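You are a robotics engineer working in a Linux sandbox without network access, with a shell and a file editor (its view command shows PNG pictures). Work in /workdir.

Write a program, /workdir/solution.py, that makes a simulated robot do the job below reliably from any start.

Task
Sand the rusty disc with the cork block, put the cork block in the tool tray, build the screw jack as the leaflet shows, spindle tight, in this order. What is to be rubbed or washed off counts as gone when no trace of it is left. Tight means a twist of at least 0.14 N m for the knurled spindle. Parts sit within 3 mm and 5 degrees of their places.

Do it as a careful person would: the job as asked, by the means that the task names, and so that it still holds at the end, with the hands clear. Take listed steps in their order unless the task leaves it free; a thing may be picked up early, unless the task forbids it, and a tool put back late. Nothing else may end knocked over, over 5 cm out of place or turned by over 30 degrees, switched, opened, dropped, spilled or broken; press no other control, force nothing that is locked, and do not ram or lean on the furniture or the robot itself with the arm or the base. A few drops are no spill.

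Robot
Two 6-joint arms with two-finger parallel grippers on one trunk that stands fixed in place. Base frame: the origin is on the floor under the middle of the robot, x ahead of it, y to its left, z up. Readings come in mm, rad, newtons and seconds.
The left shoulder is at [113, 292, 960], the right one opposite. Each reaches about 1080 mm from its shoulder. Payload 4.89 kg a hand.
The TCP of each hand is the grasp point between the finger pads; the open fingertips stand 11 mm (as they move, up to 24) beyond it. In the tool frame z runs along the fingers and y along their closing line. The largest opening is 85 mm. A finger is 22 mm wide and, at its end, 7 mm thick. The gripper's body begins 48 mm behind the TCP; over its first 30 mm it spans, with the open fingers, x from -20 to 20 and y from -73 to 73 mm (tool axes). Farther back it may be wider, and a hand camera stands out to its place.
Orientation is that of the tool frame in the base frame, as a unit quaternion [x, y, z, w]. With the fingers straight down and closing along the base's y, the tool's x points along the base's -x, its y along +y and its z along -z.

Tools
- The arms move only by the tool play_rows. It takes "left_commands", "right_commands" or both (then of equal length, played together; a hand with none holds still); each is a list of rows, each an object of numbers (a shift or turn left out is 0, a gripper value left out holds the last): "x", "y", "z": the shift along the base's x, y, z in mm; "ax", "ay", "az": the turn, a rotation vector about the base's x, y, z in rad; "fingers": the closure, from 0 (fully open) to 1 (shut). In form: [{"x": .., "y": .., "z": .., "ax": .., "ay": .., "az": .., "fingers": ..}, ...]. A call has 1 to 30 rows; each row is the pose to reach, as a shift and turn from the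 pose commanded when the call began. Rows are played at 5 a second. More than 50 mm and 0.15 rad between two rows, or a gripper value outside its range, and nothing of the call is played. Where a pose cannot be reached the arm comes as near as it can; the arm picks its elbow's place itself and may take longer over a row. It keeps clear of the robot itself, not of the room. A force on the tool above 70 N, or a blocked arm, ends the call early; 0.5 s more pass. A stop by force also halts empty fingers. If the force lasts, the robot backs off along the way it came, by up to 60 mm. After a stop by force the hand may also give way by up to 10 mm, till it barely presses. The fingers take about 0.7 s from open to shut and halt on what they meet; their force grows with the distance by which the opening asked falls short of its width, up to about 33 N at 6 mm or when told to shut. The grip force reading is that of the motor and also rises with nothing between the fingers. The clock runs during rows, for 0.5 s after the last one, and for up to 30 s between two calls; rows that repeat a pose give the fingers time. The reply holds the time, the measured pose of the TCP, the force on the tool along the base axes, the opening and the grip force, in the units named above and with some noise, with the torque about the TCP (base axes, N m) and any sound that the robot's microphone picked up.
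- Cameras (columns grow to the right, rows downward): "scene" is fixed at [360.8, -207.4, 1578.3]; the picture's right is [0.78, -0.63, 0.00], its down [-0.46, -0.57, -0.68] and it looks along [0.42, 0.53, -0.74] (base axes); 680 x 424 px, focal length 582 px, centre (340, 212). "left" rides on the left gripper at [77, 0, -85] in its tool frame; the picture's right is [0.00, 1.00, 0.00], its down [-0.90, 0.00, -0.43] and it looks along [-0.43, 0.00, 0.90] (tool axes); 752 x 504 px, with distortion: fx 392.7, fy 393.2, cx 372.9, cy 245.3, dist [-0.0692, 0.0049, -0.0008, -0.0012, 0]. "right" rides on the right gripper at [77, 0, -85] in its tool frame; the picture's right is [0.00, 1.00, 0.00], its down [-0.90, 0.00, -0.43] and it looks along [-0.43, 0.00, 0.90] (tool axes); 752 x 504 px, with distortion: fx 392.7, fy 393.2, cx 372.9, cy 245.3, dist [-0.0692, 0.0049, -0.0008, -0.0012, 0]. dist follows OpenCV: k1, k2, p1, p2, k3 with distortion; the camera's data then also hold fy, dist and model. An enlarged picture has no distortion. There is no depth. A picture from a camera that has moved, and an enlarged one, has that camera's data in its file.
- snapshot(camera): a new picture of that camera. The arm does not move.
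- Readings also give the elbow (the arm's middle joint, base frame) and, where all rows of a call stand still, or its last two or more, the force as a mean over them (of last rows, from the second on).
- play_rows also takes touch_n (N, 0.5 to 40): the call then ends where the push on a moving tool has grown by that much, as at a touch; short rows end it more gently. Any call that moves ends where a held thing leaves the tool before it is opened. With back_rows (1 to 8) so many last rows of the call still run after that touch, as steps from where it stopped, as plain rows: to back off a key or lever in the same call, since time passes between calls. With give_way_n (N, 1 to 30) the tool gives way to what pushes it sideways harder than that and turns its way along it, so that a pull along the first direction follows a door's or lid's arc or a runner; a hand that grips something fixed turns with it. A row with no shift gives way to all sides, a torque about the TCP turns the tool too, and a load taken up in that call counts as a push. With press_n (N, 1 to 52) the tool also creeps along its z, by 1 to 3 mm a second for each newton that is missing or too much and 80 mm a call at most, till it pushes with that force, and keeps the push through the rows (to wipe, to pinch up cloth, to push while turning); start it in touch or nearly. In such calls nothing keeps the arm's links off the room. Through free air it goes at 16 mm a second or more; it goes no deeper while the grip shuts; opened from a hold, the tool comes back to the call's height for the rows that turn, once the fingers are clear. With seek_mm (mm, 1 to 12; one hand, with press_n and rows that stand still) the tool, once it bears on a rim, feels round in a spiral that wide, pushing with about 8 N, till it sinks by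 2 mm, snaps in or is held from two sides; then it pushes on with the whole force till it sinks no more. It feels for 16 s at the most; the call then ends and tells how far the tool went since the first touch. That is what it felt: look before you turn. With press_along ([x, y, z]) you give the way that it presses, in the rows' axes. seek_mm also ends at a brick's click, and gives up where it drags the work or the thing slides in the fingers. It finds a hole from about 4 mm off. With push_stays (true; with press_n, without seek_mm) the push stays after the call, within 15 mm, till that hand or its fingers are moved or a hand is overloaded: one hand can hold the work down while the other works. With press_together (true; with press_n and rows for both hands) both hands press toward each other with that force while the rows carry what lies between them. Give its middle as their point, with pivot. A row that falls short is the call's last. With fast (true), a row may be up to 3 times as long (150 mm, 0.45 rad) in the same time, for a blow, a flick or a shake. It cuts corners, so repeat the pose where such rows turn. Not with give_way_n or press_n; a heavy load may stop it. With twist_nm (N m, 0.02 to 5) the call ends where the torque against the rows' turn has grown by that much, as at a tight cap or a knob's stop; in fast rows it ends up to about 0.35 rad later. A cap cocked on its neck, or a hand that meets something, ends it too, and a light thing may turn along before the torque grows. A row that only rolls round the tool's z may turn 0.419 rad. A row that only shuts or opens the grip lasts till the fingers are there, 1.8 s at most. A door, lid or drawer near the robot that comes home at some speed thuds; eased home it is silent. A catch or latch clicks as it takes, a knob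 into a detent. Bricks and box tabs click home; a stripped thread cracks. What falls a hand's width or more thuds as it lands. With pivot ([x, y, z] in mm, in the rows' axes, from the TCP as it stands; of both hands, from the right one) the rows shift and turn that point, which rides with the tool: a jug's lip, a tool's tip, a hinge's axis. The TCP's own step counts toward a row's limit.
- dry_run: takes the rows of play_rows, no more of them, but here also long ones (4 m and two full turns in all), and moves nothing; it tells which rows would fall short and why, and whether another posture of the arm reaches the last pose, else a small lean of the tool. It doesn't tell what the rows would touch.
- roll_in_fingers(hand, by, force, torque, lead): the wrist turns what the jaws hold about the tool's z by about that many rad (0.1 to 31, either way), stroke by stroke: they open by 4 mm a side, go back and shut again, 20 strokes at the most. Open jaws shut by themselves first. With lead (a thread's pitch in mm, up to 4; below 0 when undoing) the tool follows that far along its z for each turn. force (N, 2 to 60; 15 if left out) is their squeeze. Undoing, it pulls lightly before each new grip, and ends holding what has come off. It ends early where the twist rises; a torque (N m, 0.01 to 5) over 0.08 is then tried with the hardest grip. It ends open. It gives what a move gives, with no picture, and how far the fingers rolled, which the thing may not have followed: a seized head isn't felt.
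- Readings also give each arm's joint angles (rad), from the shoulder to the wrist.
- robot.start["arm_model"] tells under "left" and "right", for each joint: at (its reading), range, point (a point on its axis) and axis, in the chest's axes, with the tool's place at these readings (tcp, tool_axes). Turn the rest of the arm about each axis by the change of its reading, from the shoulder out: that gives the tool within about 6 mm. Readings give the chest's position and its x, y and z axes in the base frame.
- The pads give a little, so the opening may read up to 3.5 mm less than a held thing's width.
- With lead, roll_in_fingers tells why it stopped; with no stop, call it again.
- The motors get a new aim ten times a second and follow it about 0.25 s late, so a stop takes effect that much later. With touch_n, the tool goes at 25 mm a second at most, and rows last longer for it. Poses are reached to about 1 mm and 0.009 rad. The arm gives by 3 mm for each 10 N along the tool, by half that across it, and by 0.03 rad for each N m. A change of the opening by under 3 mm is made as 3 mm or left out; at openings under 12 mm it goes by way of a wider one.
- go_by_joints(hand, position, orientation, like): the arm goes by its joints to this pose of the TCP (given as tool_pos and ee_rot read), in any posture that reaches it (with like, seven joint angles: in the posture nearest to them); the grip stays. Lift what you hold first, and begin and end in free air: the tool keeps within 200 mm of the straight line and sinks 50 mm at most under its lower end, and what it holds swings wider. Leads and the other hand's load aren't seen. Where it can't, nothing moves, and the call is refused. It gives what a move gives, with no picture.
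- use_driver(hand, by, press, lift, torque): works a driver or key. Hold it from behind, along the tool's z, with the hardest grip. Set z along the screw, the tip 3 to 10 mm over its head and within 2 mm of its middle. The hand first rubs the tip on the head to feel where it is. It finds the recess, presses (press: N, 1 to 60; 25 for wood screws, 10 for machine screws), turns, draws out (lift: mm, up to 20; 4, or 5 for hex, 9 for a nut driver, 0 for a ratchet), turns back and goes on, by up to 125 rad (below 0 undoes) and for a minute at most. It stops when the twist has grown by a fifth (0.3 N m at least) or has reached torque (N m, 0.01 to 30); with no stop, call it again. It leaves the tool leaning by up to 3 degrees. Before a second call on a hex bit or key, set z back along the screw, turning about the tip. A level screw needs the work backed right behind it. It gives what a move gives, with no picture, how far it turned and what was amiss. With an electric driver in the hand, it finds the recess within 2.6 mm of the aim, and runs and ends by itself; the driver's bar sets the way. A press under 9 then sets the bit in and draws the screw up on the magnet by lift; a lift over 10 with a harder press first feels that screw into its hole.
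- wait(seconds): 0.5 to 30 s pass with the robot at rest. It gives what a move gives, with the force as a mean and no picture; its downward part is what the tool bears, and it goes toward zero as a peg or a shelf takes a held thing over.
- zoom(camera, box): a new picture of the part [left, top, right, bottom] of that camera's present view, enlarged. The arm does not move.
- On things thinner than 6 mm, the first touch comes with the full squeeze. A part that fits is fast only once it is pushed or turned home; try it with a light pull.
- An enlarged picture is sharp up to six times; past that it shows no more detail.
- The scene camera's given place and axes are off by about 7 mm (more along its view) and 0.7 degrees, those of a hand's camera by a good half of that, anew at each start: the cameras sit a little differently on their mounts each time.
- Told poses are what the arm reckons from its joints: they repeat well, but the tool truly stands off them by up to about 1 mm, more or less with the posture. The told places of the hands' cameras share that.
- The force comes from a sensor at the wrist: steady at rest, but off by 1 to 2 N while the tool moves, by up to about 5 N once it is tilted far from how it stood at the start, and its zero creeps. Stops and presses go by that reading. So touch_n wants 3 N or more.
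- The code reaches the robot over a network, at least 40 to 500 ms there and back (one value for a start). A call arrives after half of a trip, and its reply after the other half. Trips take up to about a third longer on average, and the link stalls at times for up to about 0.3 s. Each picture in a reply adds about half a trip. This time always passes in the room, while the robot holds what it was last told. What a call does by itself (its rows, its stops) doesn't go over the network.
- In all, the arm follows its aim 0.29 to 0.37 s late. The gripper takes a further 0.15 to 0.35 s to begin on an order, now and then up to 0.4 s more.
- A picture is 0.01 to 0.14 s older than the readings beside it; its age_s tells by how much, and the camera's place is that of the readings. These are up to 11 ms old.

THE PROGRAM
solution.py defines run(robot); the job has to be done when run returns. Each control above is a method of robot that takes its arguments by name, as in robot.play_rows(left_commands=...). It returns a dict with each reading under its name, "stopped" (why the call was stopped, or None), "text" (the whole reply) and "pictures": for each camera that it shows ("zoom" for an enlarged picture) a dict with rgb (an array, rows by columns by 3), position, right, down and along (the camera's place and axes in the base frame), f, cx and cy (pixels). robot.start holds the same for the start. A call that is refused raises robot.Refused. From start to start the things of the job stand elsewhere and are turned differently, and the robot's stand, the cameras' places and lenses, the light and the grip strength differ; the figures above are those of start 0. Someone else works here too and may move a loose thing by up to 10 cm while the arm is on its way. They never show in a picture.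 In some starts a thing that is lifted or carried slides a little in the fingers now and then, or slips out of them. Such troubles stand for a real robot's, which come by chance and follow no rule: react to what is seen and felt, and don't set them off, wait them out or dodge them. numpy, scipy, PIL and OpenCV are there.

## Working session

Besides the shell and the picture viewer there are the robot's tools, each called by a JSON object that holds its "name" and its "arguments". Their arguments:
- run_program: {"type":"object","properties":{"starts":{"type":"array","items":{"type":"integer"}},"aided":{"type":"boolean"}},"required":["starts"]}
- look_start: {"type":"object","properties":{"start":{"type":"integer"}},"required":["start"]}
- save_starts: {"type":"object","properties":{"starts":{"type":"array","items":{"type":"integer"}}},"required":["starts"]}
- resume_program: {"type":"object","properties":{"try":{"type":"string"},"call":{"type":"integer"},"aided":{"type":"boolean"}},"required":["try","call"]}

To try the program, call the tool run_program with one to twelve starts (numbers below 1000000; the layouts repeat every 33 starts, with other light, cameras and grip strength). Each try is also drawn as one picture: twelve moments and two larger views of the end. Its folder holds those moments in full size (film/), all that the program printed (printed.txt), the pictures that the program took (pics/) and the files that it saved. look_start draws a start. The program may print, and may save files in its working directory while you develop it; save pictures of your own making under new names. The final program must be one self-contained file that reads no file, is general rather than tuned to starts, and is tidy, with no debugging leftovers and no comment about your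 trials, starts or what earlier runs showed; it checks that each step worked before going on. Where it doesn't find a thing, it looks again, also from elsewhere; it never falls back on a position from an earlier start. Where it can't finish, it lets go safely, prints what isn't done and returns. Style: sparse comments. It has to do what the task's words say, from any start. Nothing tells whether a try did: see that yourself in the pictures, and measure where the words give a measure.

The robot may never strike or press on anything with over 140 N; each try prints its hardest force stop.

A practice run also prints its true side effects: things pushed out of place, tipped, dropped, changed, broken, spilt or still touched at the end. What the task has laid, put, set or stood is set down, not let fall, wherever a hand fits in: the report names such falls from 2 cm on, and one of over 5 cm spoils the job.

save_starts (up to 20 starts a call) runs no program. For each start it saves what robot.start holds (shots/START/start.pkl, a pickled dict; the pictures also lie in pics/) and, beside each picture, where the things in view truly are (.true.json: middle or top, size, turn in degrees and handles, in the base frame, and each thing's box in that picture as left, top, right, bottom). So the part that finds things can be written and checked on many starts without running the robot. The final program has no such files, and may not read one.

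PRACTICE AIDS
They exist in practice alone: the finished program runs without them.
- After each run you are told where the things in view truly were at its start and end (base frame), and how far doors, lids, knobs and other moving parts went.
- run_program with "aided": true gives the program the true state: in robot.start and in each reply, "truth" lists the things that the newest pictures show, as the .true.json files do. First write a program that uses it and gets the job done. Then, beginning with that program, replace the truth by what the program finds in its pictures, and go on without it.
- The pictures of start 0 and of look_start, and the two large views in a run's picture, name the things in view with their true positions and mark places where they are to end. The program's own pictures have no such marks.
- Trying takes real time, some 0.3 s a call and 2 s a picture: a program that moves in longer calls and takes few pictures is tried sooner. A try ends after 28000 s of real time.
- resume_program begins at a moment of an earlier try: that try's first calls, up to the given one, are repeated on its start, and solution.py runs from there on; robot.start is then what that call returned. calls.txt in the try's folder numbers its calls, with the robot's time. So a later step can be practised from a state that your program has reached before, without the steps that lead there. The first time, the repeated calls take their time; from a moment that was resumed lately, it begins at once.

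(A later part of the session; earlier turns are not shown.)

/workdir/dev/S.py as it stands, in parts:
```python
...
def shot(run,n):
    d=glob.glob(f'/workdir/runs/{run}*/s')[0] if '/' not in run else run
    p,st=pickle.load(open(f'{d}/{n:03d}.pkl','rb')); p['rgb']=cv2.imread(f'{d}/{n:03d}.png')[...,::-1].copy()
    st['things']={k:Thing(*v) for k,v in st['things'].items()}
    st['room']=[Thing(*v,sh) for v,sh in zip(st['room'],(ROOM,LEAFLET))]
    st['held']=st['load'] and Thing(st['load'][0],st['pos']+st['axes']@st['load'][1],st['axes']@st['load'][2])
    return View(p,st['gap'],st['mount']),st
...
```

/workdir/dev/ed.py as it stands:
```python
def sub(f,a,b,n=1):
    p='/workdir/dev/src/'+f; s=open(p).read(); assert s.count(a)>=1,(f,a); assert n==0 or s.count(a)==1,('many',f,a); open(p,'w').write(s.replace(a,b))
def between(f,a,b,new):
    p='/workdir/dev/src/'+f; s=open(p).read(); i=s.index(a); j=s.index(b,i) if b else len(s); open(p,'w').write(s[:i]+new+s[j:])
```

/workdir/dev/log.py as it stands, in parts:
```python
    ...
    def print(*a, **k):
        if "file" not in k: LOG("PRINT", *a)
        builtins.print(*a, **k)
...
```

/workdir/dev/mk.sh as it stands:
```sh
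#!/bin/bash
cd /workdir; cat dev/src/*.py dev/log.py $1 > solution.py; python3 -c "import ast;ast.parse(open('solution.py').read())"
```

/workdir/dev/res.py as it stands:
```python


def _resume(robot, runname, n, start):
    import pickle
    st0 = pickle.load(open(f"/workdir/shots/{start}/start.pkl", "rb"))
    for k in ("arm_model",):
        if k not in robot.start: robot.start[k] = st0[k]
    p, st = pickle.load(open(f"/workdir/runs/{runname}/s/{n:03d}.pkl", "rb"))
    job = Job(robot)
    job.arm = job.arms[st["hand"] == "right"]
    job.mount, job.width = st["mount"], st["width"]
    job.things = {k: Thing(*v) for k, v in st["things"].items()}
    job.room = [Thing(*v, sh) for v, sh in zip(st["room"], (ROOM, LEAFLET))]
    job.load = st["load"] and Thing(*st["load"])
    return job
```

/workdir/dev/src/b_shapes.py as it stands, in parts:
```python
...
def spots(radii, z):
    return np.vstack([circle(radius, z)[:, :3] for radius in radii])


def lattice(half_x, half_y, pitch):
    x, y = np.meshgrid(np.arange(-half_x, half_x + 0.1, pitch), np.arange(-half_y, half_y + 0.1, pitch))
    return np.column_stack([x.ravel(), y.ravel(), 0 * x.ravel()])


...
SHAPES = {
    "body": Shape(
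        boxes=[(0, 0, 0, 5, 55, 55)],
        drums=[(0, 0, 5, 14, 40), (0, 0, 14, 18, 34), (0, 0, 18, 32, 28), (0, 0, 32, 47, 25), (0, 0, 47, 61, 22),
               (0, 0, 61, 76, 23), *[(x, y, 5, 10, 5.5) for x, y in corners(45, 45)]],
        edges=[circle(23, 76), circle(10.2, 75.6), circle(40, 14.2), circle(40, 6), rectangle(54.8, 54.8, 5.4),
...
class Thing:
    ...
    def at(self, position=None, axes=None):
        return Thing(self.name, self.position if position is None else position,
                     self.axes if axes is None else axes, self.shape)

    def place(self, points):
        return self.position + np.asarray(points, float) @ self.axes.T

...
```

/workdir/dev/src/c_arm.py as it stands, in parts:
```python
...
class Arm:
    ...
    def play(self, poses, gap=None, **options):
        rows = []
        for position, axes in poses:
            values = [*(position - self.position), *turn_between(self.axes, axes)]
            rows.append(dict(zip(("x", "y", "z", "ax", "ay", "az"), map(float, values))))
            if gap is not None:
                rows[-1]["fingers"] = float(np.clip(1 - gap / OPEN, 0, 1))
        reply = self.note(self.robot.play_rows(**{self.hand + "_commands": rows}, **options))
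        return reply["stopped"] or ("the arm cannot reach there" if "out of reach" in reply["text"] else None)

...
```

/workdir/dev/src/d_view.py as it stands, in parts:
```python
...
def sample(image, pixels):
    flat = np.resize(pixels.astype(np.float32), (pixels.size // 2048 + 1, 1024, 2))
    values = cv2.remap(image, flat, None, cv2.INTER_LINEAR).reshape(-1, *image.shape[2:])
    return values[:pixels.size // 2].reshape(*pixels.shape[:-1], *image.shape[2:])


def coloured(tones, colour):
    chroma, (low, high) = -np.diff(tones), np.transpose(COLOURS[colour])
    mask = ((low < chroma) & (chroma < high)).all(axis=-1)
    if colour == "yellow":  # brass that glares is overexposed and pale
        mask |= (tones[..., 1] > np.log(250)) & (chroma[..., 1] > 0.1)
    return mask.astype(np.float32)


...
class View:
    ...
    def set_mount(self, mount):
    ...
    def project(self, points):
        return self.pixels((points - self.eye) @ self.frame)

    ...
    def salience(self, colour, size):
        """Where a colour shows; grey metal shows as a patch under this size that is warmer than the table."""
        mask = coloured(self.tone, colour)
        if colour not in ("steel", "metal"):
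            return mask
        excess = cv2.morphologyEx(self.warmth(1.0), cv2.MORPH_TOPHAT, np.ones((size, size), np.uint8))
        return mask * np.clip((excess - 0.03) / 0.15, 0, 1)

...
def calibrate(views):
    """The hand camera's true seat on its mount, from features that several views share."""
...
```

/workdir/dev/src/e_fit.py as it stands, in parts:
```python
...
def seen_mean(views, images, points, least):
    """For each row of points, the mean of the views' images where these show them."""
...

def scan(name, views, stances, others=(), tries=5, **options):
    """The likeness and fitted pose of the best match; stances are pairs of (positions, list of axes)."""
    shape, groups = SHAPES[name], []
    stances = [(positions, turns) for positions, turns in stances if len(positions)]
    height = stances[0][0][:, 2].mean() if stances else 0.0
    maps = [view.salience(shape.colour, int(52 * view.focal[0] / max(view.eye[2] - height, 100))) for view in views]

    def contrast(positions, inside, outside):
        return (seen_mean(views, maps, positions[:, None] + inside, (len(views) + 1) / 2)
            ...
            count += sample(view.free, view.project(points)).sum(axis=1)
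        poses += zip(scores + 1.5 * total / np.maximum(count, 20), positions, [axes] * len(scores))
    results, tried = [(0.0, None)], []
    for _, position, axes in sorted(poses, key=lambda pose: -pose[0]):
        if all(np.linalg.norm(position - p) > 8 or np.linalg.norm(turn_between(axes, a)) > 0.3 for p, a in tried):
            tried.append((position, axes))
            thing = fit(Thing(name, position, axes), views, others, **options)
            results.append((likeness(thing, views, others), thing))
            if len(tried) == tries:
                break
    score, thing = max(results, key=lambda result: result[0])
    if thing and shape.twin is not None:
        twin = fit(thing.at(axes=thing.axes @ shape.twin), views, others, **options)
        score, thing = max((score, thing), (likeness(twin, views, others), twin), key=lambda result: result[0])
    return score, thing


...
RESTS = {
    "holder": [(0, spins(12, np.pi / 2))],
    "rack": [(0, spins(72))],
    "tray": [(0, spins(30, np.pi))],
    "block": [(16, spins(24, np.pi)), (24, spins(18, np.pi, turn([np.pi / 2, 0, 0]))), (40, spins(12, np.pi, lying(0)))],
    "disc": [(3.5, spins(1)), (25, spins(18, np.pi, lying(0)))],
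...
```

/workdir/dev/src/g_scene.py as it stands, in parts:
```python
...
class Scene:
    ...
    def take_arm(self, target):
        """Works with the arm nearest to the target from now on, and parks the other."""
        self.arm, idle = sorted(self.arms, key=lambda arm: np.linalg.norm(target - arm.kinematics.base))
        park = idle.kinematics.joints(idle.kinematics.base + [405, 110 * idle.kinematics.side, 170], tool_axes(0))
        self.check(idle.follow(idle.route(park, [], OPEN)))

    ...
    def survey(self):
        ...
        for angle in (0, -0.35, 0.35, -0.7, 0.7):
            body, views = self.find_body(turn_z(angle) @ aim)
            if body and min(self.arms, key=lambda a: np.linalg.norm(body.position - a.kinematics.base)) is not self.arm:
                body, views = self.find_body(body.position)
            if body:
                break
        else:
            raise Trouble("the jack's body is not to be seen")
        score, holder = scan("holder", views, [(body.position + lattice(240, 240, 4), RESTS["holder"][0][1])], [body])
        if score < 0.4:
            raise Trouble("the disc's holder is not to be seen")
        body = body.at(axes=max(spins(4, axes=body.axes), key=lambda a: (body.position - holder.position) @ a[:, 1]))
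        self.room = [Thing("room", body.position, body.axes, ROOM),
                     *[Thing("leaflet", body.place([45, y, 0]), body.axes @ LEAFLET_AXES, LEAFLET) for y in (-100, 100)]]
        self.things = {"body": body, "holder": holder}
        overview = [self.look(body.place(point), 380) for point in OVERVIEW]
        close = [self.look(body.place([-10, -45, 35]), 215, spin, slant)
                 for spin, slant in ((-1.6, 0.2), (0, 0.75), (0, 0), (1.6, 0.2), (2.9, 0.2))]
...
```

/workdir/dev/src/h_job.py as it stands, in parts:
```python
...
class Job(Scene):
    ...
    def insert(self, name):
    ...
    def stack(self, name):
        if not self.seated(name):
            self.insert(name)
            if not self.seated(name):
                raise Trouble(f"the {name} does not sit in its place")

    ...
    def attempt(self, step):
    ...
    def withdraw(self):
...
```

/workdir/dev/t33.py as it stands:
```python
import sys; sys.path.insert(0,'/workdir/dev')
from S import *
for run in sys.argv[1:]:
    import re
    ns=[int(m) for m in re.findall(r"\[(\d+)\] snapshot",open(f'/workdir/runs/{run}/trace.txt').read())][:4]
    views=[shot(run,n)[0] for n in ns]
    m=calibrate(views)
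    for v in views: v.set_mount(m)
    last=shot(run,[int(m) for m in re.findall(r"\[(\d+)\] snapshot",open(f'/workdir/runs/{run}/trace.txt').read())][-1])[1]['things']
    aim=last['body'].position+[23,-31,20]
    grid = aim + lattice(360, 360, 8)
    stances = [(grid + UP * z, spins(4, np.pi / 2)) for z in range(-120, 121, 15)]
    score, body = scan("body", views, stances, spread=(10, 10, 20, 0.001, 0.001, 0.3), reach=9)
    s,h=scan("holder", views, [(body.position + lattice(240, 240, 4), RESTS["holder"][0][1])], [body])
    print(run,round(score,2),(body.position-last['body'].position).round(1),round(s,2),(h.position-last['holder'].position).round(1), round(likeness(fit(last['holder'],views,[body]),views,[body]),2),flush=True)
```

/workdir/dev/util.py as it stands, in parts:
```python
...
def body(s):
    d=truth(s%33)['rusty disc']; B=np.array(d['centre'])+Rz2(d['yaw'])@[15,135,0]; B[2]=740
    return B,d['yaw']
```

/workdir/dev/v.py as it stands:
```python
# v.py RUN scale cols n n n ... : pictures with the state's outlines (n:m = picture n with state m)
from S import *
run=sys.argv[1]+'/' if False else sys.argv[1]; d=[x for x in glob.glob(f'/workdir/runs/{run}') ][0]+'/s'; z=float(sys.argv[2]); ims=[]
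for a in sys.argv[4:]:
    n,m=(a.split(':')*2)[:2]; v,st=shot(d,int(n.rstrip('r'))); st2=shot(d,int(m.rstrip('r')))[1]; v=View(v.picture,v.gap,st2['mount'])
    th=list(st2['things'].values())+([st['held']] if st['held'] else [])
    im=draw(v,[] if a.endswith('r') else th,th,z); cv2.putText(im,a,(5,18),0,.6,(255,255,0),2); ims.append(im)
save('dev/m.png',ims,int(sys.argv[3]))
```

```bash
cd /workdir; cat > dev/t34.py <<'EOF'
import sys; sys.path.insert(0,'/workdir/dev')
from S import *
import re
run='023_start120'
al=[int(m) for m in re.findall(r"\[(\d+)\] snapshot",open(f'/workdir/runs/{run}/trace.txt').read())]
views=[shot(run,n)[0] for n in al[:4]]
m=calibrate(views)
for v in views: v.set_mount(m)
last=shot(run,al[-1])[1]['things']; body=last['body'].at(last['body'].position+[0,0,1.2])
_fit=fit
def fit(t,*a,**k):
    print((t.position-last['holder'].position).round(),end=' '); return _fit(t,*a,**k)
t0=time.time()
s,h=scan("holder", views, [(body.position + lattice(240, 240, 4), RESTS["holder"][0][1])], [body],tries=16)
print(s,h.position-last['holder'].position,time.time()-t0)
h=last['holder']
for v in views:
    t=sample(v.tone,v.project(h.place(h.shape.skin))); print((-np.diff(t)).mean(0),(-np.diff(t)).std(0),coloured(t,'wood').mean())
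EOF
python3 dev/t34.py
```

```text
0.2682364675668456 [-89.    15.11   3.56] 2.433743476867676
[0.27 0.21] [0.01 0.02] 1.0
[0.26 0.2 ] [0.02 0.02] 1.0
[0.28 0.21] [0.01 0.02] 1.0
[0. 0.] [0. 0.] 0.0
```

```bash
cd /workdir; cat > dev/t34.py <<'EOF'
import sys; sys.path.insert(0,'/workdir/dev')
import S
from S import *
import re
run='023_start120'
al=[int(m) for m in re.findall(r"\[(\d+)\] snapshot",open(f'/workdir/runs/{run}/trace.txt').read())]
views=[shot(run,n)[0] for n in al[:4]]
m=calibrate(views)
for v in views: v.set_mount(m)
last=shot(run,al[-1])[1]['things']; body=last['body'].at(last['body'].position+[0,0,1.2])
_fit=fit
def fit(t,*a,**k):
    print((t.position-last['holder'].position).round(),end=' '); return _fit(t,*a,**k)
S.fit=fit
s,h=scan("holder", views, [(body.position + lattice(240, 240, 4), RESTS["holder"][0][1])], [body],tries=8)
shape=SHAPES['holder']; maps=[v.salience('wood',30) for v in views]
def contrast(positions, inside, outside):
    return (seen_mean(views, maps, positions[:, None] + inside, (len(views) + 1) / 2) - 0.8 * seen_mean(views, maps, positions[:, None] + outside, 0.05))
core, rim = spots([10, max(shape.extent / 4, 12)], 0)[::5], spots([shape.extent + 4], 0)[::4]
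P=body.position + lattice(240, 240, 4); c=contrast(P,core,rim); i=np.linalg.norm(P-last['holder'].position,axis=1).argmin()
print('\nrank',(c>c[i]).sum(),c[i],shape.extent)
EOF
python3 dev/t34.py
```

```text
[-89.  15.   1.] [ 23. 295.   1.] [-81.  19.   1.] [-89.  15.   1.] [ 27. 299.   1.] [-93.   3.   1.] [-93.   7.   1.] [-89.  11.   1.] 
rank 973 0.3713488 63.835726674018524
```

```bash
cd /workdir/dev; python3 - <<'EOF'
from ed import *
sub('e_fit.py', 'def scan(name, views, stances, others=(), tries=5, **options):', 'def scan(name, views, stances, others=(), shortlist=800, **options):')
sub('e_fit.py', '[:800]]', '[:shortlist]]')
sub('e_fit.py', 'if len(tried) == tries:', 'if len(tried) == 5:')
sub('g_scene.py', '''        score, holder = scan("holder", views, [(body.position + lattice(240, 240, 4), RESTS["holder"][0][1])], [body])
''', '''        stances = [(body.position + lattice(240, 240, 4), RESTS["holder"][0][1])]
        score, holder = scan("holder", views, stances, [body], shortlist=4000)
''')
sub('g_scene.py', '[405, 110 * idle.kinematics.side, 170]', '[350, 0, 190]')
EOF
grep -n "tries" src/*.py; cd ..; sed -i 's/\[body\])$/[body],shortlist=4000)/' dev/t33.py; python3 dev/t33.py 023_start120 023_start107 023_start112 023_start115 019_start17 023_start131
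cat dev/res.py > dev/x.py; cat >> dev/x.py <<'EOF'

def _run(robot):
    job = _resume(robot, "023_start100", 177, 100 % 33)
    job.sanded = job.tight = True
    job.missing["saddle"] = np.array([720, 358, 750.])
    for name in ("saddle", "disc"):
        print(job.attempt(lambda: job.stack(name)))
    print(job.attempt(job.review))
    job.withdraw()
EOF
dev/mk.sh dev/x.py
```

```text
023_start120 0.79 [0.1 0.1 1.2] 0.76 [0.5 0.1 0.7] 0.76
023_start107 0.81 [ 0.7  0.1 -1.1] 0.84 [-0.  -0.1 -0.5] 0.84
023_start112 0.84 [ 0.  -0.8 -1. ] 0.84 [ 0.   0.4 -1.3] 0.84
023_start115 0.79 [-0.2 -0.2  0.2] 0.79 [-0.2  0.   0.5] 0.79
019_start17 0.74 [ 0.3 -0.1 -0.7] 0.84 [-0.2 -0.2 -0.8] 0.84
023_start131 0.78 [ 0.1 -1.2 -1.1] 0.83 [ 0.1 -0.2 -1.3] 0.83
```

{"name": "resume_program", "arguments": {"try": "023_start100", "call": 177}}

```text
start 100: the program ran to its end; ended at 666 s after 95 calls; force stops 0; side effects: none; picture: runs/027_start100/film.png
truly, at the start (base frame, mm): cork block middle [658.0, 195.0, 756.0], turned -76.0 degrees; rusty disc middle [805.0, 175.0, 763.0], turned 0.0 degrees; tool tray top [750.0, 70.0, 744.0], turned -96.0 degrees; thrust ring middle [772.0, 480.0, 773.0], turned -99.0 degrees; jack saddle middle [743.0, 280.0, 754.0], turned 108.0 degrees; knurled spindle middle [847.0, 585.0, 760.0], turned -43.0 degrees; vice screw bar middle [430.0, 585.0, 846.0], turned to 0.0 degrees (shut 0.0, open 200.0); vice jaw middle [430.0, 660.0, 870.0], slid to 0.0 (shut 0.0, open 80.0); tool tray middle [750.0, 70.0, 747.0], turned -96.0 degrees; top tool cabinet drawer middle [769.0, -400.0, 872.0], slid to 0.0 (shut 0.0, open 375.0)
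truly, at the end (base frame, mm): cork block middle [754.0, 70.0, 760.0], turned 174.0 degrees; rusty disc middle [821.0, 310.0, 871.0], turned -1.0 degrees; tool tray top [750.0, 70.0, 744.0], turned -96.0 degrees; thrust ring middle [820.0, 310.0, 838.0], turned -114.0 degrees; jack saddle middle [820.0, 310.0, 857.0], turned 46.0 degrees; knurled spindle middle [820.0, 310.0, 826.0], turned -74.0 degrees; jack leaflet middle [989.0, 247.0, 873.0], turned -89.0 degrees; tool tray middle [750.0, 70.0, 747.0], turned -96.0 degrees; top tool cabinet drawer middle [769.0, -400.0, 872.0], slid to 0.0 (shut 0.0, open 375.0); vice screw bar middle [430.0, 585.0, 846.0], turned to 0.0 degrees (shut 0.0, open 200.0)
truly, parts that move: vice screw bar turns from 0 (shut) to 200 (open) degrees: 0 at the start, 0 to 0 on the way, 0 at the end; vice jaw slides from 0 (shut) to 80 (open) mm: 0 at the start, 0 to 0 on the way, 0 at the end; top tool cabinet drawer slides from 0 (shut) to 375 (open) mm: 0 at the start, 0 to 0 on the way, 0 at the end
True
True
True
```

```bash
cd /workdir; cut -c1-150 runs/027_start100/log.txt | grep -v update | head -30; dev/mk.sh
```

```text
[2] find saddle 0.94 [720.   358.57 754.25] [-0.02 -0.   -1.  ]
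[6] examine saddle 0.87 [720.12 358.9  753.12] [ 0.12  0.34 -1.13] [-0.03 -0.01 -1.  ]
[8] pick saddle cost 3.80 gap 74 z [ 0.57  0.58 -0.58] at [720.02 358.78 753.47] [ 0.  0. -1.]
[16] inhand saddle 0.89 [0.3  0.19 0.14] [ 1.03  0.19 -0.88] -0.32
[18] inhand saddle 0.87 [0.29 0.36 0.17] [-0.38  0.16  1.36] 0.66
[18] lower saddle shift [0. 0. 0.] z [-0.35 -0.6  -0.72]
[23] touch [0.15 0.28 0.68] [ 1.2 -0.8  0.4]
[29] examine saddle 0.07 [700.15 376.39 771.46] [15.02 21.41  2.68] [-1.    0.    0.01]
[31] find saddle 0.83 [720.15 384.79 757.12] [-0.75  0.05  0.66]
[35] examine saddle 0.81 [719.74 385.13 758.91] [-0.41  0.34  1.79] [-0.76  0.05  0.65]
[37] pick saddle cost 0.80 gap 74 z [-0.56 -0.25 -0.79] at [719.39 384.92 758.91] [0.69 0.31 0.65]
[45] inhand saddle 0.88 [0.24 0.3  0.22] [-0.27  0.24  1.12] 1.02
[47] inhand saddle 0.71 [0.16 0.31 0.16] [-0.67  0.37  0.43] -0.73
[47] lower saddle shift [0.1  0.07 0.  ] z [ 0.1   0.17 -0.98]
[52] touch [0.13 0.2  0.07] [ 0.6  0.5 -1.5]
[58] examine saddle 0.87 [820.4  310.49 856.53] [ 0.24  0.36 -0.38] [0.02 0.   1.  ]
[58] seated? saddle [ 0.32  0.43 -0.25] 0.00
[58] PRINT True
[60] pick disc cost 0.00 gap 66 z [-0. -0. -1.] at [803.69 175.41 763.09] [0. 0. 1.]
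[68] inhand disc 0.73 [0.26 0.18 0.48] [-0.7   0.28  0.93] -2.18
[70] inhand disc 0.78 [0.01 0.13 0.13] [0.01 0.2  0.07] -0.61
[70] lower disc shift [ 0.07 -0.09  0.  ] z [-0.  0. -1.]
[75] touch [0.28 0.19 0.19] [0.6 0.1 0.8]
[81] examine disc 0.98 [820.6  310.79 871.44] [-0.16  0.27 -1.65] [0.01 0.11 0.99]
[81] face [ 0. -0.  1.]
[81] seated? disc [-0.3   0.41  0.49] 0.00
[81] PRINT True
[85] examine tray 0.97 [750.53  70.6  739.88] [-3.2   0.28  0.03] [-0.  0.  1.]
[89] examine block 0.95 [754.21  69.5  759.69] [-0.41 -0.29 -0.3 ] [-0.01  0.    1.  ]
[93] examine disc 0.98 [820.57 309.73 870.09] [ 0.21 -0.88 -0.56] [0.03 0.06 1.  ]
```

{"name": "run_program", "arguments": {"starts": [107,201,202,203,204,205,207,208,209,215]}}

```text
start 107: the program ran to its end; ended at 598 s after 243 calls; force stops 0; side effects: none; picture: runs/028_start107/film.png
truly, at the start (base frame, mm): cork block middle [729.0, -242.0, 756.0], turned -171.0 degrees; rusty disc middle [764.0, -374.0, 763.0], turned -45.0 degrees; tool tray top [612.0, -367.0, 744.0], turned -129.0 degrees; thrust ring middle [923.0, -102.0, 773.0], turned -135.0 degrees; jack saddle middle [992.0, -39.0, 754.0], turned -62.0 degrees; knurled spindle middle [957.0, -213.0, 760.0], turned 113.0 degrees; middle left small parts cabinet drawer middle [576.0, -817.0, 1105.0], slid to 0.0 (shut 0.0, open 125.0); bottom left small parts cabinet drawer middle [576.0, -817.0, 1008.0], slid to 0.0 (shut 0.0, open 125.0); top left small parts cabinet drawer middle [576.0, -817.0, 1202.0], slid to 0.0 (shut 0.0, open 125.0); top tool cabinet drawer middle [332.0, -756.0, 872.0], slid to 0.0 (shut 0.0, open 375.0); tool tray middle [612.0, -367.0, 747.0], turned -129.0 degrees; middle middle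 small parts cabinet drawer middle [485.0, -908.0, 1105.0], slid to 0.0 (shut 0.0, open 125.0); bottom middle small parts cabinet drawer middle [485.0, -908.0, 1008.0], slid to 0.0 (shut 0.0, open 125.0); second tool cabinet drawer middle [332.0, -756.0, 779.0], slid to 0.0 (shut 0.0, open 375.0); top middle small parts cabinet drawer middle [485.0, -908.0, 1202.0], slid to 0.0 (shut 0.0, open 125.0)
truly, at the end (base frame, mm): cork block middle [611.0, -366.0, 760.0], turned 167.0 degrees; rusty disc middle [870.0, -289.0, 871.0], turned -70.0 degrees; tool tray top [612.0, -367.0, 744.0], turned -129.0 degrees; thrust ring middle [869.0, -289.0, 838.0], turned -159.0 degrees; jack saddle middle [870.0, -289.0, 857.0], turned -123.0 degrees; knurled spindle middle [870.0, -290.0, 826.0], turned -161.0 degrees; jack leaflet middle [1009.0, -395.0, 873.0], turned -137.0 degrees; tool tray middle [612.0, -367.0, 747.0], turned -129.0 degrees
truly, parts that move: middle left small parts cabinet drawer slides from 0 (shut) to 125 (open) mm: 0 at the start, 0 to 0 on the way, 0 at the end; bottom left small parts cabinet drawer slides from 0 (shut) to 125 (open) mm: 0 at the start, 0 to 0 on the way, 0 at the end; top left small parts cabinet drawer slides from 0 (shut) to 125 (open) mm: 0 at the start, 0 to 0 on the way, 0 at the end; top tool cabinet drawer slides from 0 (shut) to 375 (open) mm: 0 at the start, 0 to 0 on the way, 0 at the end; middle middle small parts cabinet drawer slides from 0 (shut) to 125 (open) mm: 0 at the start, 0 to 0 on the way, 0 at the end; bottom middle small parts cabinet drawer slides from 0 (shut) to 125 (open) mm: 0 at the start, 0 to 0 on the way, 0 at the end; second tool cabinet drawer slides from 0 (shut) to 375 (open) mm: 0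 at the start, 0 to 0 on the way, 0 at the end; top middle small parts cabinet drawer slides from 0 (shut) to 125 (open) mm: 0 at the start, 0 to 0 on the way, 0 at the end
Trying again: the disc slipped out of the fingers
The job is done.

start 201: the program ran to its end; ended at 571 s after 237 calls; force stops 0; side effects: none; picture: runs/028_start201/film.png
truly, at the start (base frame, mm): cork block middle [685.0, 198.0, 756.0], turned -133.0 degrees; rusty disc middle [805.0, 175.0, 763.0], turned 0.0 degrees; tool tray top [763.0, 75.0, 744.0], turned -93.0 degrees; thrust ring middle [746.0, 469.0, 773.0], turned -93.0 degrees; jack saddle middle [715.0, 360.0, 754.0], turned -25.0 degrees; knurled spindle middle [685.0, 540.0, 760.0], turned -24.0 degrees; vice screw bar middle [430.0, 585.0, 846.0], turned to 0.0 degrees (shut 0.0, open 200.0); vice jaw middle [430.0, 660.0, 870.0], slid to 0.0 (shut 0.0, open 80.0); tool tray middle [763.0, 75.0, 747.0], turned -93.0 degrees; top tool cabinet drawer middle [769.0, -400.0, 872.0], slid to 0.0 (shut 0.0, open 375.0)
truly, at the end (base frame, mm): cork block middle [763.0, 74.0, 760.0], turned 177.0 degrees; rusty disc middle [820.0, 310.0, 871.0], turned 0.0 degrees; tool tray top [763.0, 74.0, 744.0], turned -93.0 degrees; thrust ring middle [820.0, 310.0, 838.0], turned -101.0 degrees; jack saddle middle [820.0, 310.0, 857.0], turned -10.0 degrees; knurled spindle middle [820.0, 310.0, 826.0], turned -164.0 degrees; jack leaflet middle [978.0, 305.0, 873.0], turned -85.0 degrees; tool tray middle [763.0, 74.0, 747.0], turned -93.0 degrees; vice screw bar middle [430.0, 585.0, 846.0], turned to 0.0 degrees (shut 0.0, open 200.0)
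truly, parts that move: vice screw bar turns from 0 (shut) to 200 (open) degrees: 0 at the start, 0 to 0 on the way, 0 at the end; vice jaw slides from 0 (shut) to 80 (open) mm: 0 at the start, 0 to 0 on the way, 0 at the end; top tool cabinet drawer slides from 0 (shut) to 375 (open) mm: 0 at the start, 0 to 0 on the way, 0 at the end
Trying again: the disc slipped out of the fingers
The job is done.

start 202: the program ran to its end; ended at 620 s after 243 calls; force stops 0; side effects: none; picture: runs/028_start202/film.png
truly, at the start (base frame, mm): cork block middle [766.0, 352.0, 756.0], turned 109.0 degrees; rusty disc middle [905.0, 175.0, 763.0], turned 0.0 degrees; tool tray top [794.0, 59.0, 744.0], turned -88.0 degrees; thrust ring middle [825.0, 480.0, 773.0], turned -90.0 degrees; jack saddle middle [806.0, 168.0, 754.0], turned -17.0 degrees; knurled spindle middle [955.0, 431.0, 762.0], turned -168.0 degrees; vice screw bar middle [530.0, 585.0, 846.0], turned to 0.0 degrees (shut 0.0, open 200.0); vice jaw middle [530.0, 660.0, 870.0], slid to 0.0 (shut 0.0, open 80.0); tool tray middle [794.0, 59.0, 747.0], turned -88.0 degrees
truly, at the end (base frame, mm): cork block middle [794.0, 59.0, 760.0], turned 2.0 degrees; rusty disc middle [920.0, 310.0, 871.0], turned 14.0 degrees; tool tray top [794.0, 59.0, 744.0], turned -88.0 degrees; thrust ring middle [920.0, 310.0, 838.0], turned -120.0 degrees; jack saddle middle [920.0, 310.0, 857.0], turned 118.0 degrees; knurled spindle middle [920.0, 310.0, 826.0], turned 96.0 degrees; jack leaflet middle [1093.0, 289.0, 873.0], turned -91.0 degrees; tool tray middle [794.0, 59.0, 747.0], turned -88.0 degrees; vice screw bar middle [530.0, 585.0, 846.0], turned to 0.0 degrees (shut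 0.0, open 200.0)
truly, parts that move: vice screw bar turns from 0 (shut) to 200 (open) degrees: 0 at the start, 0 to 0 on the way, 0 at the end; vice jaw slides from 0 (shut) to 80 (open) mm: 0 at the start, 0 to 0 on the way, 0 at the end
Trying again: the saddle slipped out of the fingers
The job is done.

start 203: the program ran to its end; ended at 678 s after 265 calls; force stops 0; side effects: none; picture: runs/028_start203/film.png
truly, at the start (base frame, mm): cork block middle [783.0, 377.0, 756.0], turned -81.0 degrees; rusty disc middle [855.0, 275.0, 763.0], turned 0.0 degrees; tool tray top [794.0, 167.0, 744.0], turned -84.0 degrees; thrust ring middle [870.0, 576.0, 773.0], turned -95.0 degrees; jack saddle middle [761.0, 485.0, 754.0], turned 99.0 degrees; knurled spindle middle [668.0, 517.0, 760.0], turned 153.0 degrees; vice screw bar middle [480.0, 685.0, 846.0], turned to 0.0 degrees (shut 0.0, open 200.0); vice jaw middle [480.0, 760.0, 870.0], slid to 0.0 (shut 0.0, open 80.0)
truly, at the end (base frame, mm): cork block middle [794.0, 165.0, 760.0], turned -174.0 degrees; rusty disc middle [870.0, 409.0, 871.0], turned 15.0 degrees; tool tray top [794.0, 167.0, 744.0], turned -84.0 degrees; thrust ring middle [870.0, 410.0, 838.0], turned -106.0 degrees; jack saddle middle [870.0, 410.0, 857.0], turned -49.0 degrees; knurled spindle middle [870.0, 410.0, 826.0], turned -120.0 degrees; jack leaflet middle [1029.0, 365.0, 873.0], turned -90.0 degrees; tool tray middle [794.0, 167.0, 747.0], turned -84.0 degrees; vice screw bar middle [480.0, 685.0, 846.0], turned to 0.0 degrees (shut 0.0, open 200.0)
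truly, parts that move: vice screw bar turns from 0 (shut) to 200 (open) degrees: 0 at the start, 0 to 0 on the way, 0 at the end; vice jaw slides from 0 (shut) to 80 (open) mm: 0 at the start, 0 to 0 on the way, 0 at the end; bottom left small parts cabinet drawer slides from 0 (shut) to 125 (open) mm: 0 at the start, 0 to 0 on the way, 0 at the end
Trying again: the saddle slipped out of the fingers
Trying again: the saddle slipped out of the fingers
The job is done.

start 204: the program ran to its end; ended at 620 s after 239 calls; force stops 0; side effects: none; picture: runs/028_start204/film.png
truly, at the start (base frame, mm): cork block middle [658.0, 353.0, 756.0], turned -78.0 degrees; rusty disc middle [805.0, 175.0, 763.0], turned 0.0 degrees; tool tray top [750.0, 57.0, 744.0], turned -102.0 degrees; thrust ring middle [725.0, 480.0, 773.0], turned -90.0 degrees; jack saddle middle [748.0, 372.0, 754.0], turned -59.0 degrees; knurled spindle middle [785.0, 551.0, 760.0], turned 57.0 degrees; vice screw bar middle [430.0, 585.0, 846.0], turned to 0.0 degrees (shut 0.0, open 200.0); vice jaw middle [430.0, 660.0, 870.0], slid to 0.0 (shut 0.0, open 80.0); tool tray middle [750.0, 57.0, 747.0], turned -102.0 degrees
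truly, at the end (base frame, mm): cork block middle [747.0, 57.0, 760.0], turned 169.0 degrees; rusty disc middle [820.0, 310.0, 871.0], turned 15.0 degrees; tool tray top [750.0, 57.0, 744.0], turned -102.0 degrees; thrust ring middle [820.0, 310.0, 838.0], turned 88.0 degrees; jack saddle middle [820.0, 310.0, 857.0], turned -72.0 degrees; knurled spindle middle [820.0, 310.0, 826.0], turned 62.0 degrees; jack leaflet middle [975.0, 230.0, 873.0], turned -91.0 degrees; tool tray middle [750.0, 57.0, 747.0], turned -102.0 degrees; vice screw bar middle [430.0, 585.0, 846.0], turned to 0.0 degrees (shut 0.0, open 200.0)
truly, parts that move: vice screw bar turns from 0 (shut) to 200 (open) degrees: 0 at the start, 0 to 0 on the way, 0 at the end; vice jaw slides from 0 (shut) to 80 (open) mm: 0 at the start, 0 to 0 on the way, 0 at the end; middle left small parts cabinet drawer slides from 0 (shut) to 125 (open) mm: 0 at the start, 0 to 0 on the way, 0 at the end; bottom left small parts cabinet drawer slides from 0 (shut) to 125 (open) mm: 0 at the start, 0 to 0 on the way, 0 at the end; top left small parts cabinet drawer slides from 0 (shut) to 125 (open) mm: 0 at the start, 0 to 0 on the way, 0 at the end
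Trying again: the ring slipped out of the fingers
The job is done.

start 205: the program ran to its end; ended at 582 s after 227 calls; force stops 0; side effects: none; picture: runs/028_start205/film.png
truly, at the start (base frame, mm): cork block middle [689.0, 248.0, 756.0], turned -54.0 degrees; rusty disc middle [805.0, 175.0, 763.0], turned 0.0 degrees; tool tray top [703.0, 107.0, 744.0], turned -177.0 degrees; thrust ring middle [750.0, 491.0, 773.0], turned -95.0 degrees; jack saddle middle [685.0, 389.0, 754.0], turned -16.0 degrees; knurled spindle middle [788.0, 417.0, 760.0], turned 4.0 degrees; vice screw bar middle [430.0, 585.0, 846.0], turned to 0.0 degrees (shut 0.0, open 200.0); vice jaw middle [430.0, 660.0, 870.0], slid to 0.0 (shut 0.0, open 80.0); tool tray middle [703.0, 107.0, 747.0], turned -177.0 degrees; top tool cabinet drawer middle [769.0, -400.0, 872.0], slid to 0.0 (shut 0.0, open 375.0)
truly, at the end (base frame, mm): cork block middle [703.0, 107.0, 760.0], turned -87.0 degrees; rusty disc middle [820.0, 310.0, 871.0], turned 15.0 degrees; tool tray top [703.0, 107.0, 744.0], turned -177.0 degrees; thrust ring middle [820.0, 310.0, 838.0], turned -95.0 degrees; jack saddle middle [820.0, 310.0, 857.0], turned -18.0 degrees; knurled spindle middle [820.0, 310.0, 826.0], turned 45.0 degrees; jack leaflet middle [976.0, 347.0, 873.0], turned -93.0 degrees; tool tray middle [703.0, 107.0, 747.0], turned -177.0 degrees; vice screw bar middle [430.0, 585.0, 846.0], turned to 0.0 degrees (shut 0.0, open 200.0)
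truly, parts that move: vice screw bar turns from 0 (shut) to 200 (open) degrees: 0 at the start, 0 to 0 on the way, 0 at the end; vice jaw slides from 0 (shut) to 80 (open) mm: 0 at the start, 0 to 0 on the way, 0 at the end; top tool cabinet drawer slides from 0 (shut) to 375 (open) mm: 0 at the start, 0 to 0 on the way, 0 at the end; bottom left small parts cabinet drawer slides from 0 (shut) to 125 (open) mm: 0 at the start, 0 to 0 on the way, 0 at the end
Trying again: the spindle slipped out of the fingers
The job is done.

start 207: the program ran to its end; ended at 510 s after 196 calls; force stops 0; side effects: none; picture: runs/028_start207/film.png
truly, at the start (base frame, mm): cork block middle [715.0, 296.0, 756.0], turned -75.0 degrees; rusty disc middle [855.0, 175.0, 763.0], turned 0.0 degrees; tool tray top [738.0, 151.0, 744.0], turned -89.0 degrees; thrust ring middle [775.0, 480.0, 773.0], turned -90.0 degrees; jack saddle middle [867.0, 575.0, 754.0], turned -107.0 degrees; knurled spindle middle [749.0, 397.0, 760.0], turned 134.0 degrees; vice screw bar middle [480.0, 585.0, 846.0], turned to 0.0 degrees (shut 0.0, open 200.0); vice jaw middle [480.0, 660.0, 870.0], slid to 0.0 (shut 0.0, open 80.0); tool tray middle [738.0, 151.0, 747.0], turned -89.0 degrees
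truly, at the end (base frame, mm): cork block middle [739.0, 154.0, 760.0], turned -179.0 degrees; rusty disc middle [869.0, 311.0, 871.0], turned 12.0 degrees; tool tray top [738.0, 151.0, 744.0], turned -89.0 degrees; thrust ring middle [870.0, 310.0, 838.0], turned -90.0 degrees; jack saddle middle [870.0, 310.0, 857.0], turned -119.0 degrees; knurled spindle middle [870.0, 310.0, 826.0], turned -141.0 degrees; jack leaflet middle [1022.0, 274.0, 873.0], turned -90.0 degrees; tool tray middle [738.0, 151.0, 747.0], turned -89.0 degrees
truly, parts that move: vice screw bar turns from 0 (shut) to 200 (open) degrees: 0 at the start, 0 to 0 on the way, 0 at the end; vice jaw slides from 0 (shut) to 80 (open) mm: 0 at the start, 0 to 0 on the way, 0 at the end
The job is done.

start 208: the program ran to its end; ended at 635 s after 250 calls; force stops 0; side effects: none; picture: runs/028_start208/film.png
truly, at the start (base frame, mm): cork block middle [741.0, 183.0, 756.0], turned -91.0 degrees; rusty disc middle [855.0, 175.0, 763.0], turned 0.0 degrees; tool tray top [822.0, 59.0, 744.0], turned -99.0 degrees; thrust ring middle [775.0, 480.0, 773.0], turned -90.0 degrees; jack saddle middle [798.0, 378.0, 754.0], turned 155.0 degrees; knurled spindle middle [855.0, 538.0, 760.0], turned -153.0 degrees; vice screw bar middle [480.0, 585.0, 846.0], turned to 0.0 degrees (shut 0.0, open 200.0); vice jaw middle [480.0, 660.0, 870.0], slid to 0.0 (shut 0.0, open 80.0)
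truly, at the end (base frame, mm): cork block middle [821.0, 60.0, 760.0], turned 172.0 degrees; rusty disc middle [869.0, 310.0, 871.0], turned 15.0 degrees; tool tray top [822.0, 59.0, 744.0], turned -99.0 degrees; thrust ring middle [870.0, 310.0, 838.0], turned -90.0 degrees; jack saddle middle [870.0, 310.0, 857.0], turned 140.0 degrees; knurled spindle middle [870.0, 310.0, 826.0], turned -141.0 degrees; jack leaflet middle [1039.0, 373.0, 873.0], turned -90.0 degrees; tool tray middle [822.0, 59.0, 747.0], turned -99.0 degrees; vice screw bar middle [480.0, 585.0, 846.0], turned to 0.0 degrees (shut 0.0, open 200.0)
truly, parts that move: vice screw bar turns from 0 (shut) to 200 (open) degrees: 0 at the start, 0 to 0 on the way, 0 at the end; vice jaw slides from 0 (shut) to 80 (open) mm: 0 at the start, 0 to 0 on the way, 0 at the end; bottom left small parts cabinet drawer slides from 0 (shut) to 125 (open) mm: 0 at the start, 0 to 0 on the way, 0 at the end
Trying again: the spindle slipped out of the fingers
Trying again: the ring slipped out of the fingers
The job is done.

start 209: the program ran to its end; ended at 559 s after 213 calls; force stops 0; side effects: none; picture: runs/028_start209/film.png
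truly, at the start (base frame, mm): cork block middle [713.0, 188.0, 756.0], turned -74.0 degrees; rusty disc middle [855.0, 125.0, 763.0], turned 0.0 degrees; tool tray top [772.0, 28.0, 744.0], turned -91.0 degrees; thrust ring middle [798.0, 436.0, 773.0], turned -90.0 degrees; jack saddle middle [792.0, 315.0, 754.0], turned -74.0 degrees; knurled spindle middle [792.0, 550.0, 760.0], turned -116.0 degrees; vice screw bar middle [480.0, 535.0, 846.0], turned to 0.0 degrees (shut 0.0, open 200.0); vice jaw middle [480.0, 610.0, 870.0], slid to 0.0 (shut 0.0, open 80.0); tool tray middle [772.0, 28.0, 747.0], turned -91.0 degrees; jack leaflet middle [1032.0, 286.0, 873.0], turned -86.0 degrees
truly, at the end (base frame, mm): cork block middle [772.0, 28.0, 760.0], turned 179.0 degrees; rusty disc middle [871.0, 260.0, 871.0], turned 15.0 degrees; tool tray top [772.0, 28.0, 744.0], turned -91.0 degrees; thrust ring middle [870.0, 260.0, 838.0], turned -90.0 degrees; jack saddle middle [870.0, 260.0, 857.0], turned -89.0 degrees; knurled spindle middle [870.0, 260.0, 826.0], turned -126.0 degrees; jack leaflet middle [1032.0, 286.0, 873.0], turned -86.0 degrees; tool tray middle [772.0, 28.0, 747.0], turned -91.0 degrees; vice screw bar middle [480.0, 535.0, 846.0], turned to 0.0 degrees (shut 0.0, open 200.0)
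truly, parts that move: vice screw bar turns from 0 (shut) to 200 (open) degrees: 0 at the start, 0 to 0 on the way, 0 at the end; vice jaw slides from 0 (shut) to 80 (open) mm: 0 at the start, 0 to 0 on the way, 0 at the end
Trying again: the block slipped out of the fingers
The job is done.

start 215: the program ran to its end; ended at 587 s after 222 calls; force stops 0; side effects: none; picture: runs/028_start215/film.png
truly, at the start (base frame, mm): cork block middle [649.0, -368.0, 756.0], turned 46.0 degrees; rusty disc middle [658.0, -551.0, 763.0], turned -45.0 degrees; tool tray top [538.0, -535.0, 744.0], turned -44.0 degrees; thrust ring middle [841.0, -296.0, 773.0], turned -148.0 degrees; jack saddle middle [744.0, -388.0, 754.0], turned -83.0 degrees; knurled spindle middle [943.0, -225.0, 760.0], turned 89.0 degrees; vice screw bar middle [682.0, 4.0, 846.0], turned to 0.0 degrees (shut 0.0, open 200.0); vice jaw middle [735.0, 57.0, 870.0], slid to 0.0 (shut 0.0, open 80.0); tool tray middle [538.0, -535.0, 747.0], turned -44.0 degrees; bottom left small parts cabinet drawer middle [470.0, -994.0, 1008.0], slid to 0.0 (shut 0.0, open 125.0)
truly, at the end (base frame, mm): cork block middle [538.0, -534.0, 760.0], turned 47.0 degrees; rusty disc middle [639.0, -662.0, 743.0], turned -67.0 degrees; tool tray top [538.0, -535.0, 744.0], turned -44.0 degrees; thrust ring middle [764.0, -466.0, 838.0], turned -149.0 degrees; jack saddle middle [764.0, -466.0, 857.0], turned -79.0 degrees; knurled spindle middle [764.0, -466.0, 826.0], turned 30.0 degrees; jack leaflet middle [868.0, -606.0, 873.0], turned -134.0 degrees; tool tray middle [538.0, -535.0, 747.0], turned -44.0 degrees
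truly, parts that move: vice screw bar turns from 0 (shut) to 200 (open) degrees: 0 at the start, 0 to 0 on the way, 0 at the end; vice jaw slides from 0 (shut) to 80 (open) mm: 0 at the start, 0 to 0 on the way, 0 at the end; bottom left small parts cabinet drawer slides from 0 (shut) to 125 (open) mm: 0 at the start, 0 to 0 on the way, 0 at the end
Trying again: the disc slipped out of the fingers
Trying again: there is no way to take the disc
Trying again: there is no way to take the disc
Trying again: there is no way to take the disc
Trying again: there is no way to take the disc
Trying again: there is no way to take the disc
Trying again: there is no way to take the disc
Trying again: there is no way to take the disc
Not done: lay the disc in the saddle; check the result
```

```bash
cd /workdir; for d in runs/028*; do echo "== $d"; grep -B2 "slipped" $d/trace.txt | grep -v PRINT | cut -c1-200 | grep -E "play_rows" | sed -E "s/cpu [0-9]+ //; s/play_rows //" ; grep -E "tips" $d/log.txt | awk '{printf "%s ", $3}'; echo; done; grep -A12 "slipped" runs/028_start215/log.txt | cut -c1-150; grep snapshot runs/028_start215/trace.txt | tail -32 | cut -d' ' -f1 | tr '\n' ' '
```

```text
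== runs/028_start107
[198] {'right_commands': 8} 523.9 [825.1, -322.8, 937.6] [-0.2, -0.1, -0.5] [0.01, -0.03, 0.0] 18.4 ['stopped in row 4 (right hand): the held thing left the tool; the commanded pose i
15.26 11.74 9.01 9.11 4.12 
== runs/028_start201
[192] {'left_commands': 4} 494.3 [805.8, 177.5, 782.3] [-0.6, 0.0, 0.4] [0.02, -0.04, 0.0] 50.0 
[193] {'left_commands': 5, 'touch_n': 20} 496.4 [805.3, 176.6, 819.8] [0.5, -0.6, -1.0] [0.08, 0.07, -0.01] 0.0 ['stopped in row 4 (left hand): the held thing left the tool; the comma
14.22 13.60 12.36 13.13 10.28 
== runs/028_start202
[146] {'left_commands': 7} 430.5 [918.5, 310.2, 917.1] [0.3, -0.8, 0.4] [0.12, 0.01, 0.0] 0.0 ['stopped in row 7 (left hand): the held thing left the tool; the commanded pose is now t
15.34 14.43 14.04 16.61 16.92 
== runs/028_start203
[151] {'left_commands': 6} 451.5 [830.1, 439.9, 902.0] [-1.4, -0.9, 0.3] [0.09, -0.18, 0.01] 0.0 ['stopped in row 4 (left hand): the held thing left the tool; the commanded pose is no
[166] {'left_commands': 4} 478.6 [732.6, 527.3, 766.5] [-1.1, -1.1, -0.3] [0.22, -0.14, 0.01] 57.7 
[167] {'left_commands': 5, 'touch_n': 20} 481.1 [731.5, 527.1, 805.4] [-0.9, -1.0, -0.7] [0.17, -0.13, 0.0] 46.8 ['stopped in row 5 (left hand): the held thing left the tool; the comm
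16.48 14.65 13.60 13.52 10.32 
== runs/028_start204
[149] {'left_commands': 7} 446.1 [795.7, 375.1, 884.4] [0.7, 0.1, -0.4] [-0.02, 0.11, 0.01] 0.0 ['stopped in row 4 (left hand): the held thing left the tool; the commanded pose is now
14.75 14.41 13.58 15.29 14.53 
== runs/028_start205
[86] {'left_commands': 7} 201.2 [693.2, 288.8, 822.4] [0.1, 1.1, 0.6] [-0.16, 0.02, 0.0] 0.0 ['stopped in row 6 (left hand): the held thing left the tool; the commanded pose is now th
14.29 13.58 13.12 18.86 17.89 
== runs/028_start207
18.45 15.68 14.77 13.82 12.51 
== runs/028_start208
[108] {'left_commands': 4} 251.8 [827.5, 614.5, 766.5] [0.0, 0.8, -1.5] [-0.23, -0.09, 0.03] 39.6 
[109] {'left_commands': 6, 'touch_n': 20} 254.5 [827.6, 615.0, 806.2] [-0.1, 0.9, -1.4] [-0.22, -0.11, 0.02] 28.8 ['stopped in row 6 (left hand): the held thing left the tool; the com
[158] {'left_commands': 4} 463.1 [774.3, 480.3, 793.5] [-0.5, -0.7, 0.2] [0.06, -0.08, 0.01] 31.9 
[159] {'left_commands': 5, 'touch_n': 20} 464.7 [774.5, 480.1, 817.5] [-1.1, -0.7, -0.1] [0.1, -0.15, -0.01] 0.0 ['stopped in row 3 (left hand): the held thing left the tool; the comm
17.68 16.64 15.58 15.47 13.67 
== runs/028_start209
[64] {'left_commands': 21} 161.6 [782.1, 65.5, 833.2] [0.2, 0.4, -0.3] [-0.07, 0.05, 0.02] 0.0 ['stopped in row 15 (left hand): the held thing left the tool; the commanded pose is now
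22.23 19.83 19.06 24.44 24.07 
== runs/028_start215
[171] {'right_commands': 8} 466.7 [736.4, -474.7, 956.2] [0.5, -0.1, 0.1] [0.02, 0.07, -0.01] 21.2 ['heard: thud', 'stopped in row 5 (right hand): the held thing left the tool; the co
15.11 13.86 11.61 14.43 12.79 
[171] PRINT Trying again: the disc slipped out of the fingers
[173] find disc 0.95 [ 639.1  -661.21  742.13] [0.01 0.01 1.  ]
[177] examine disc 0.88 [ 639.1  -661.19  742.84] [0.   0.01 0.71] [-0.    0.01  1.  ]
[177] face [0. 0. 1.]
[177] PRINT Trying again: there is no way to take the disc
[180] find disc 0.96 [ 639.35 -660.89  741.57] [-0.   -0.02  1.  ]
[184] examine disc 0.88 [ 639.32 -661.38  742.56] [-0.03 -0.49  0.98] [-0.    0.01  1.  ]
[184] face [-0.  0.  1.]
[184] PRINT Trying again: there is no way to take the disc
[187] find disc 0.97 [ 639.41 -660.63  741.9 ] [-0.03 -0.01  1.  ]
[191] examine disc 0.89 [ 639.37 -661.31  742.35] [-0.04 -0.68  0.45] [0.01 0.01 1.  ]
[191] face [0. 0. 1.]
[191] PRINT Trying again: there is no way to take the disc
[133] [135] [137] [145] [147] [154] [158] [160] [162] [170] [173] [175] [177] [180] [182] [184] [187] [189] [191] [194] [196] [198] [201] [203] [205] [208] [210] [212] [215] [217] [219] [222] 
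```

```bash
cd /workdir; for r in 016 017 018 019 023 028; do echo -n "$r: "; for d in runs/$r*; do echo -n "$(grep -c slipped $d/log.txt) "; done; echo; done; python3 dev/v.py 028_start215 0.6 3 173 175 177
```

```text
016: 0 0 1 0 0 0 
017: 0 1 1 0 0 1 0 0 0 0 
018: 0 0 0 0 0 0 0 0 0 0 
019: 0 1 0 0 0 0 0 0 0 0 
023: 1 0 0 0 0 0 1 1 0 1 
028: 1 1 1 2 1 1 0 2 1 1 
```

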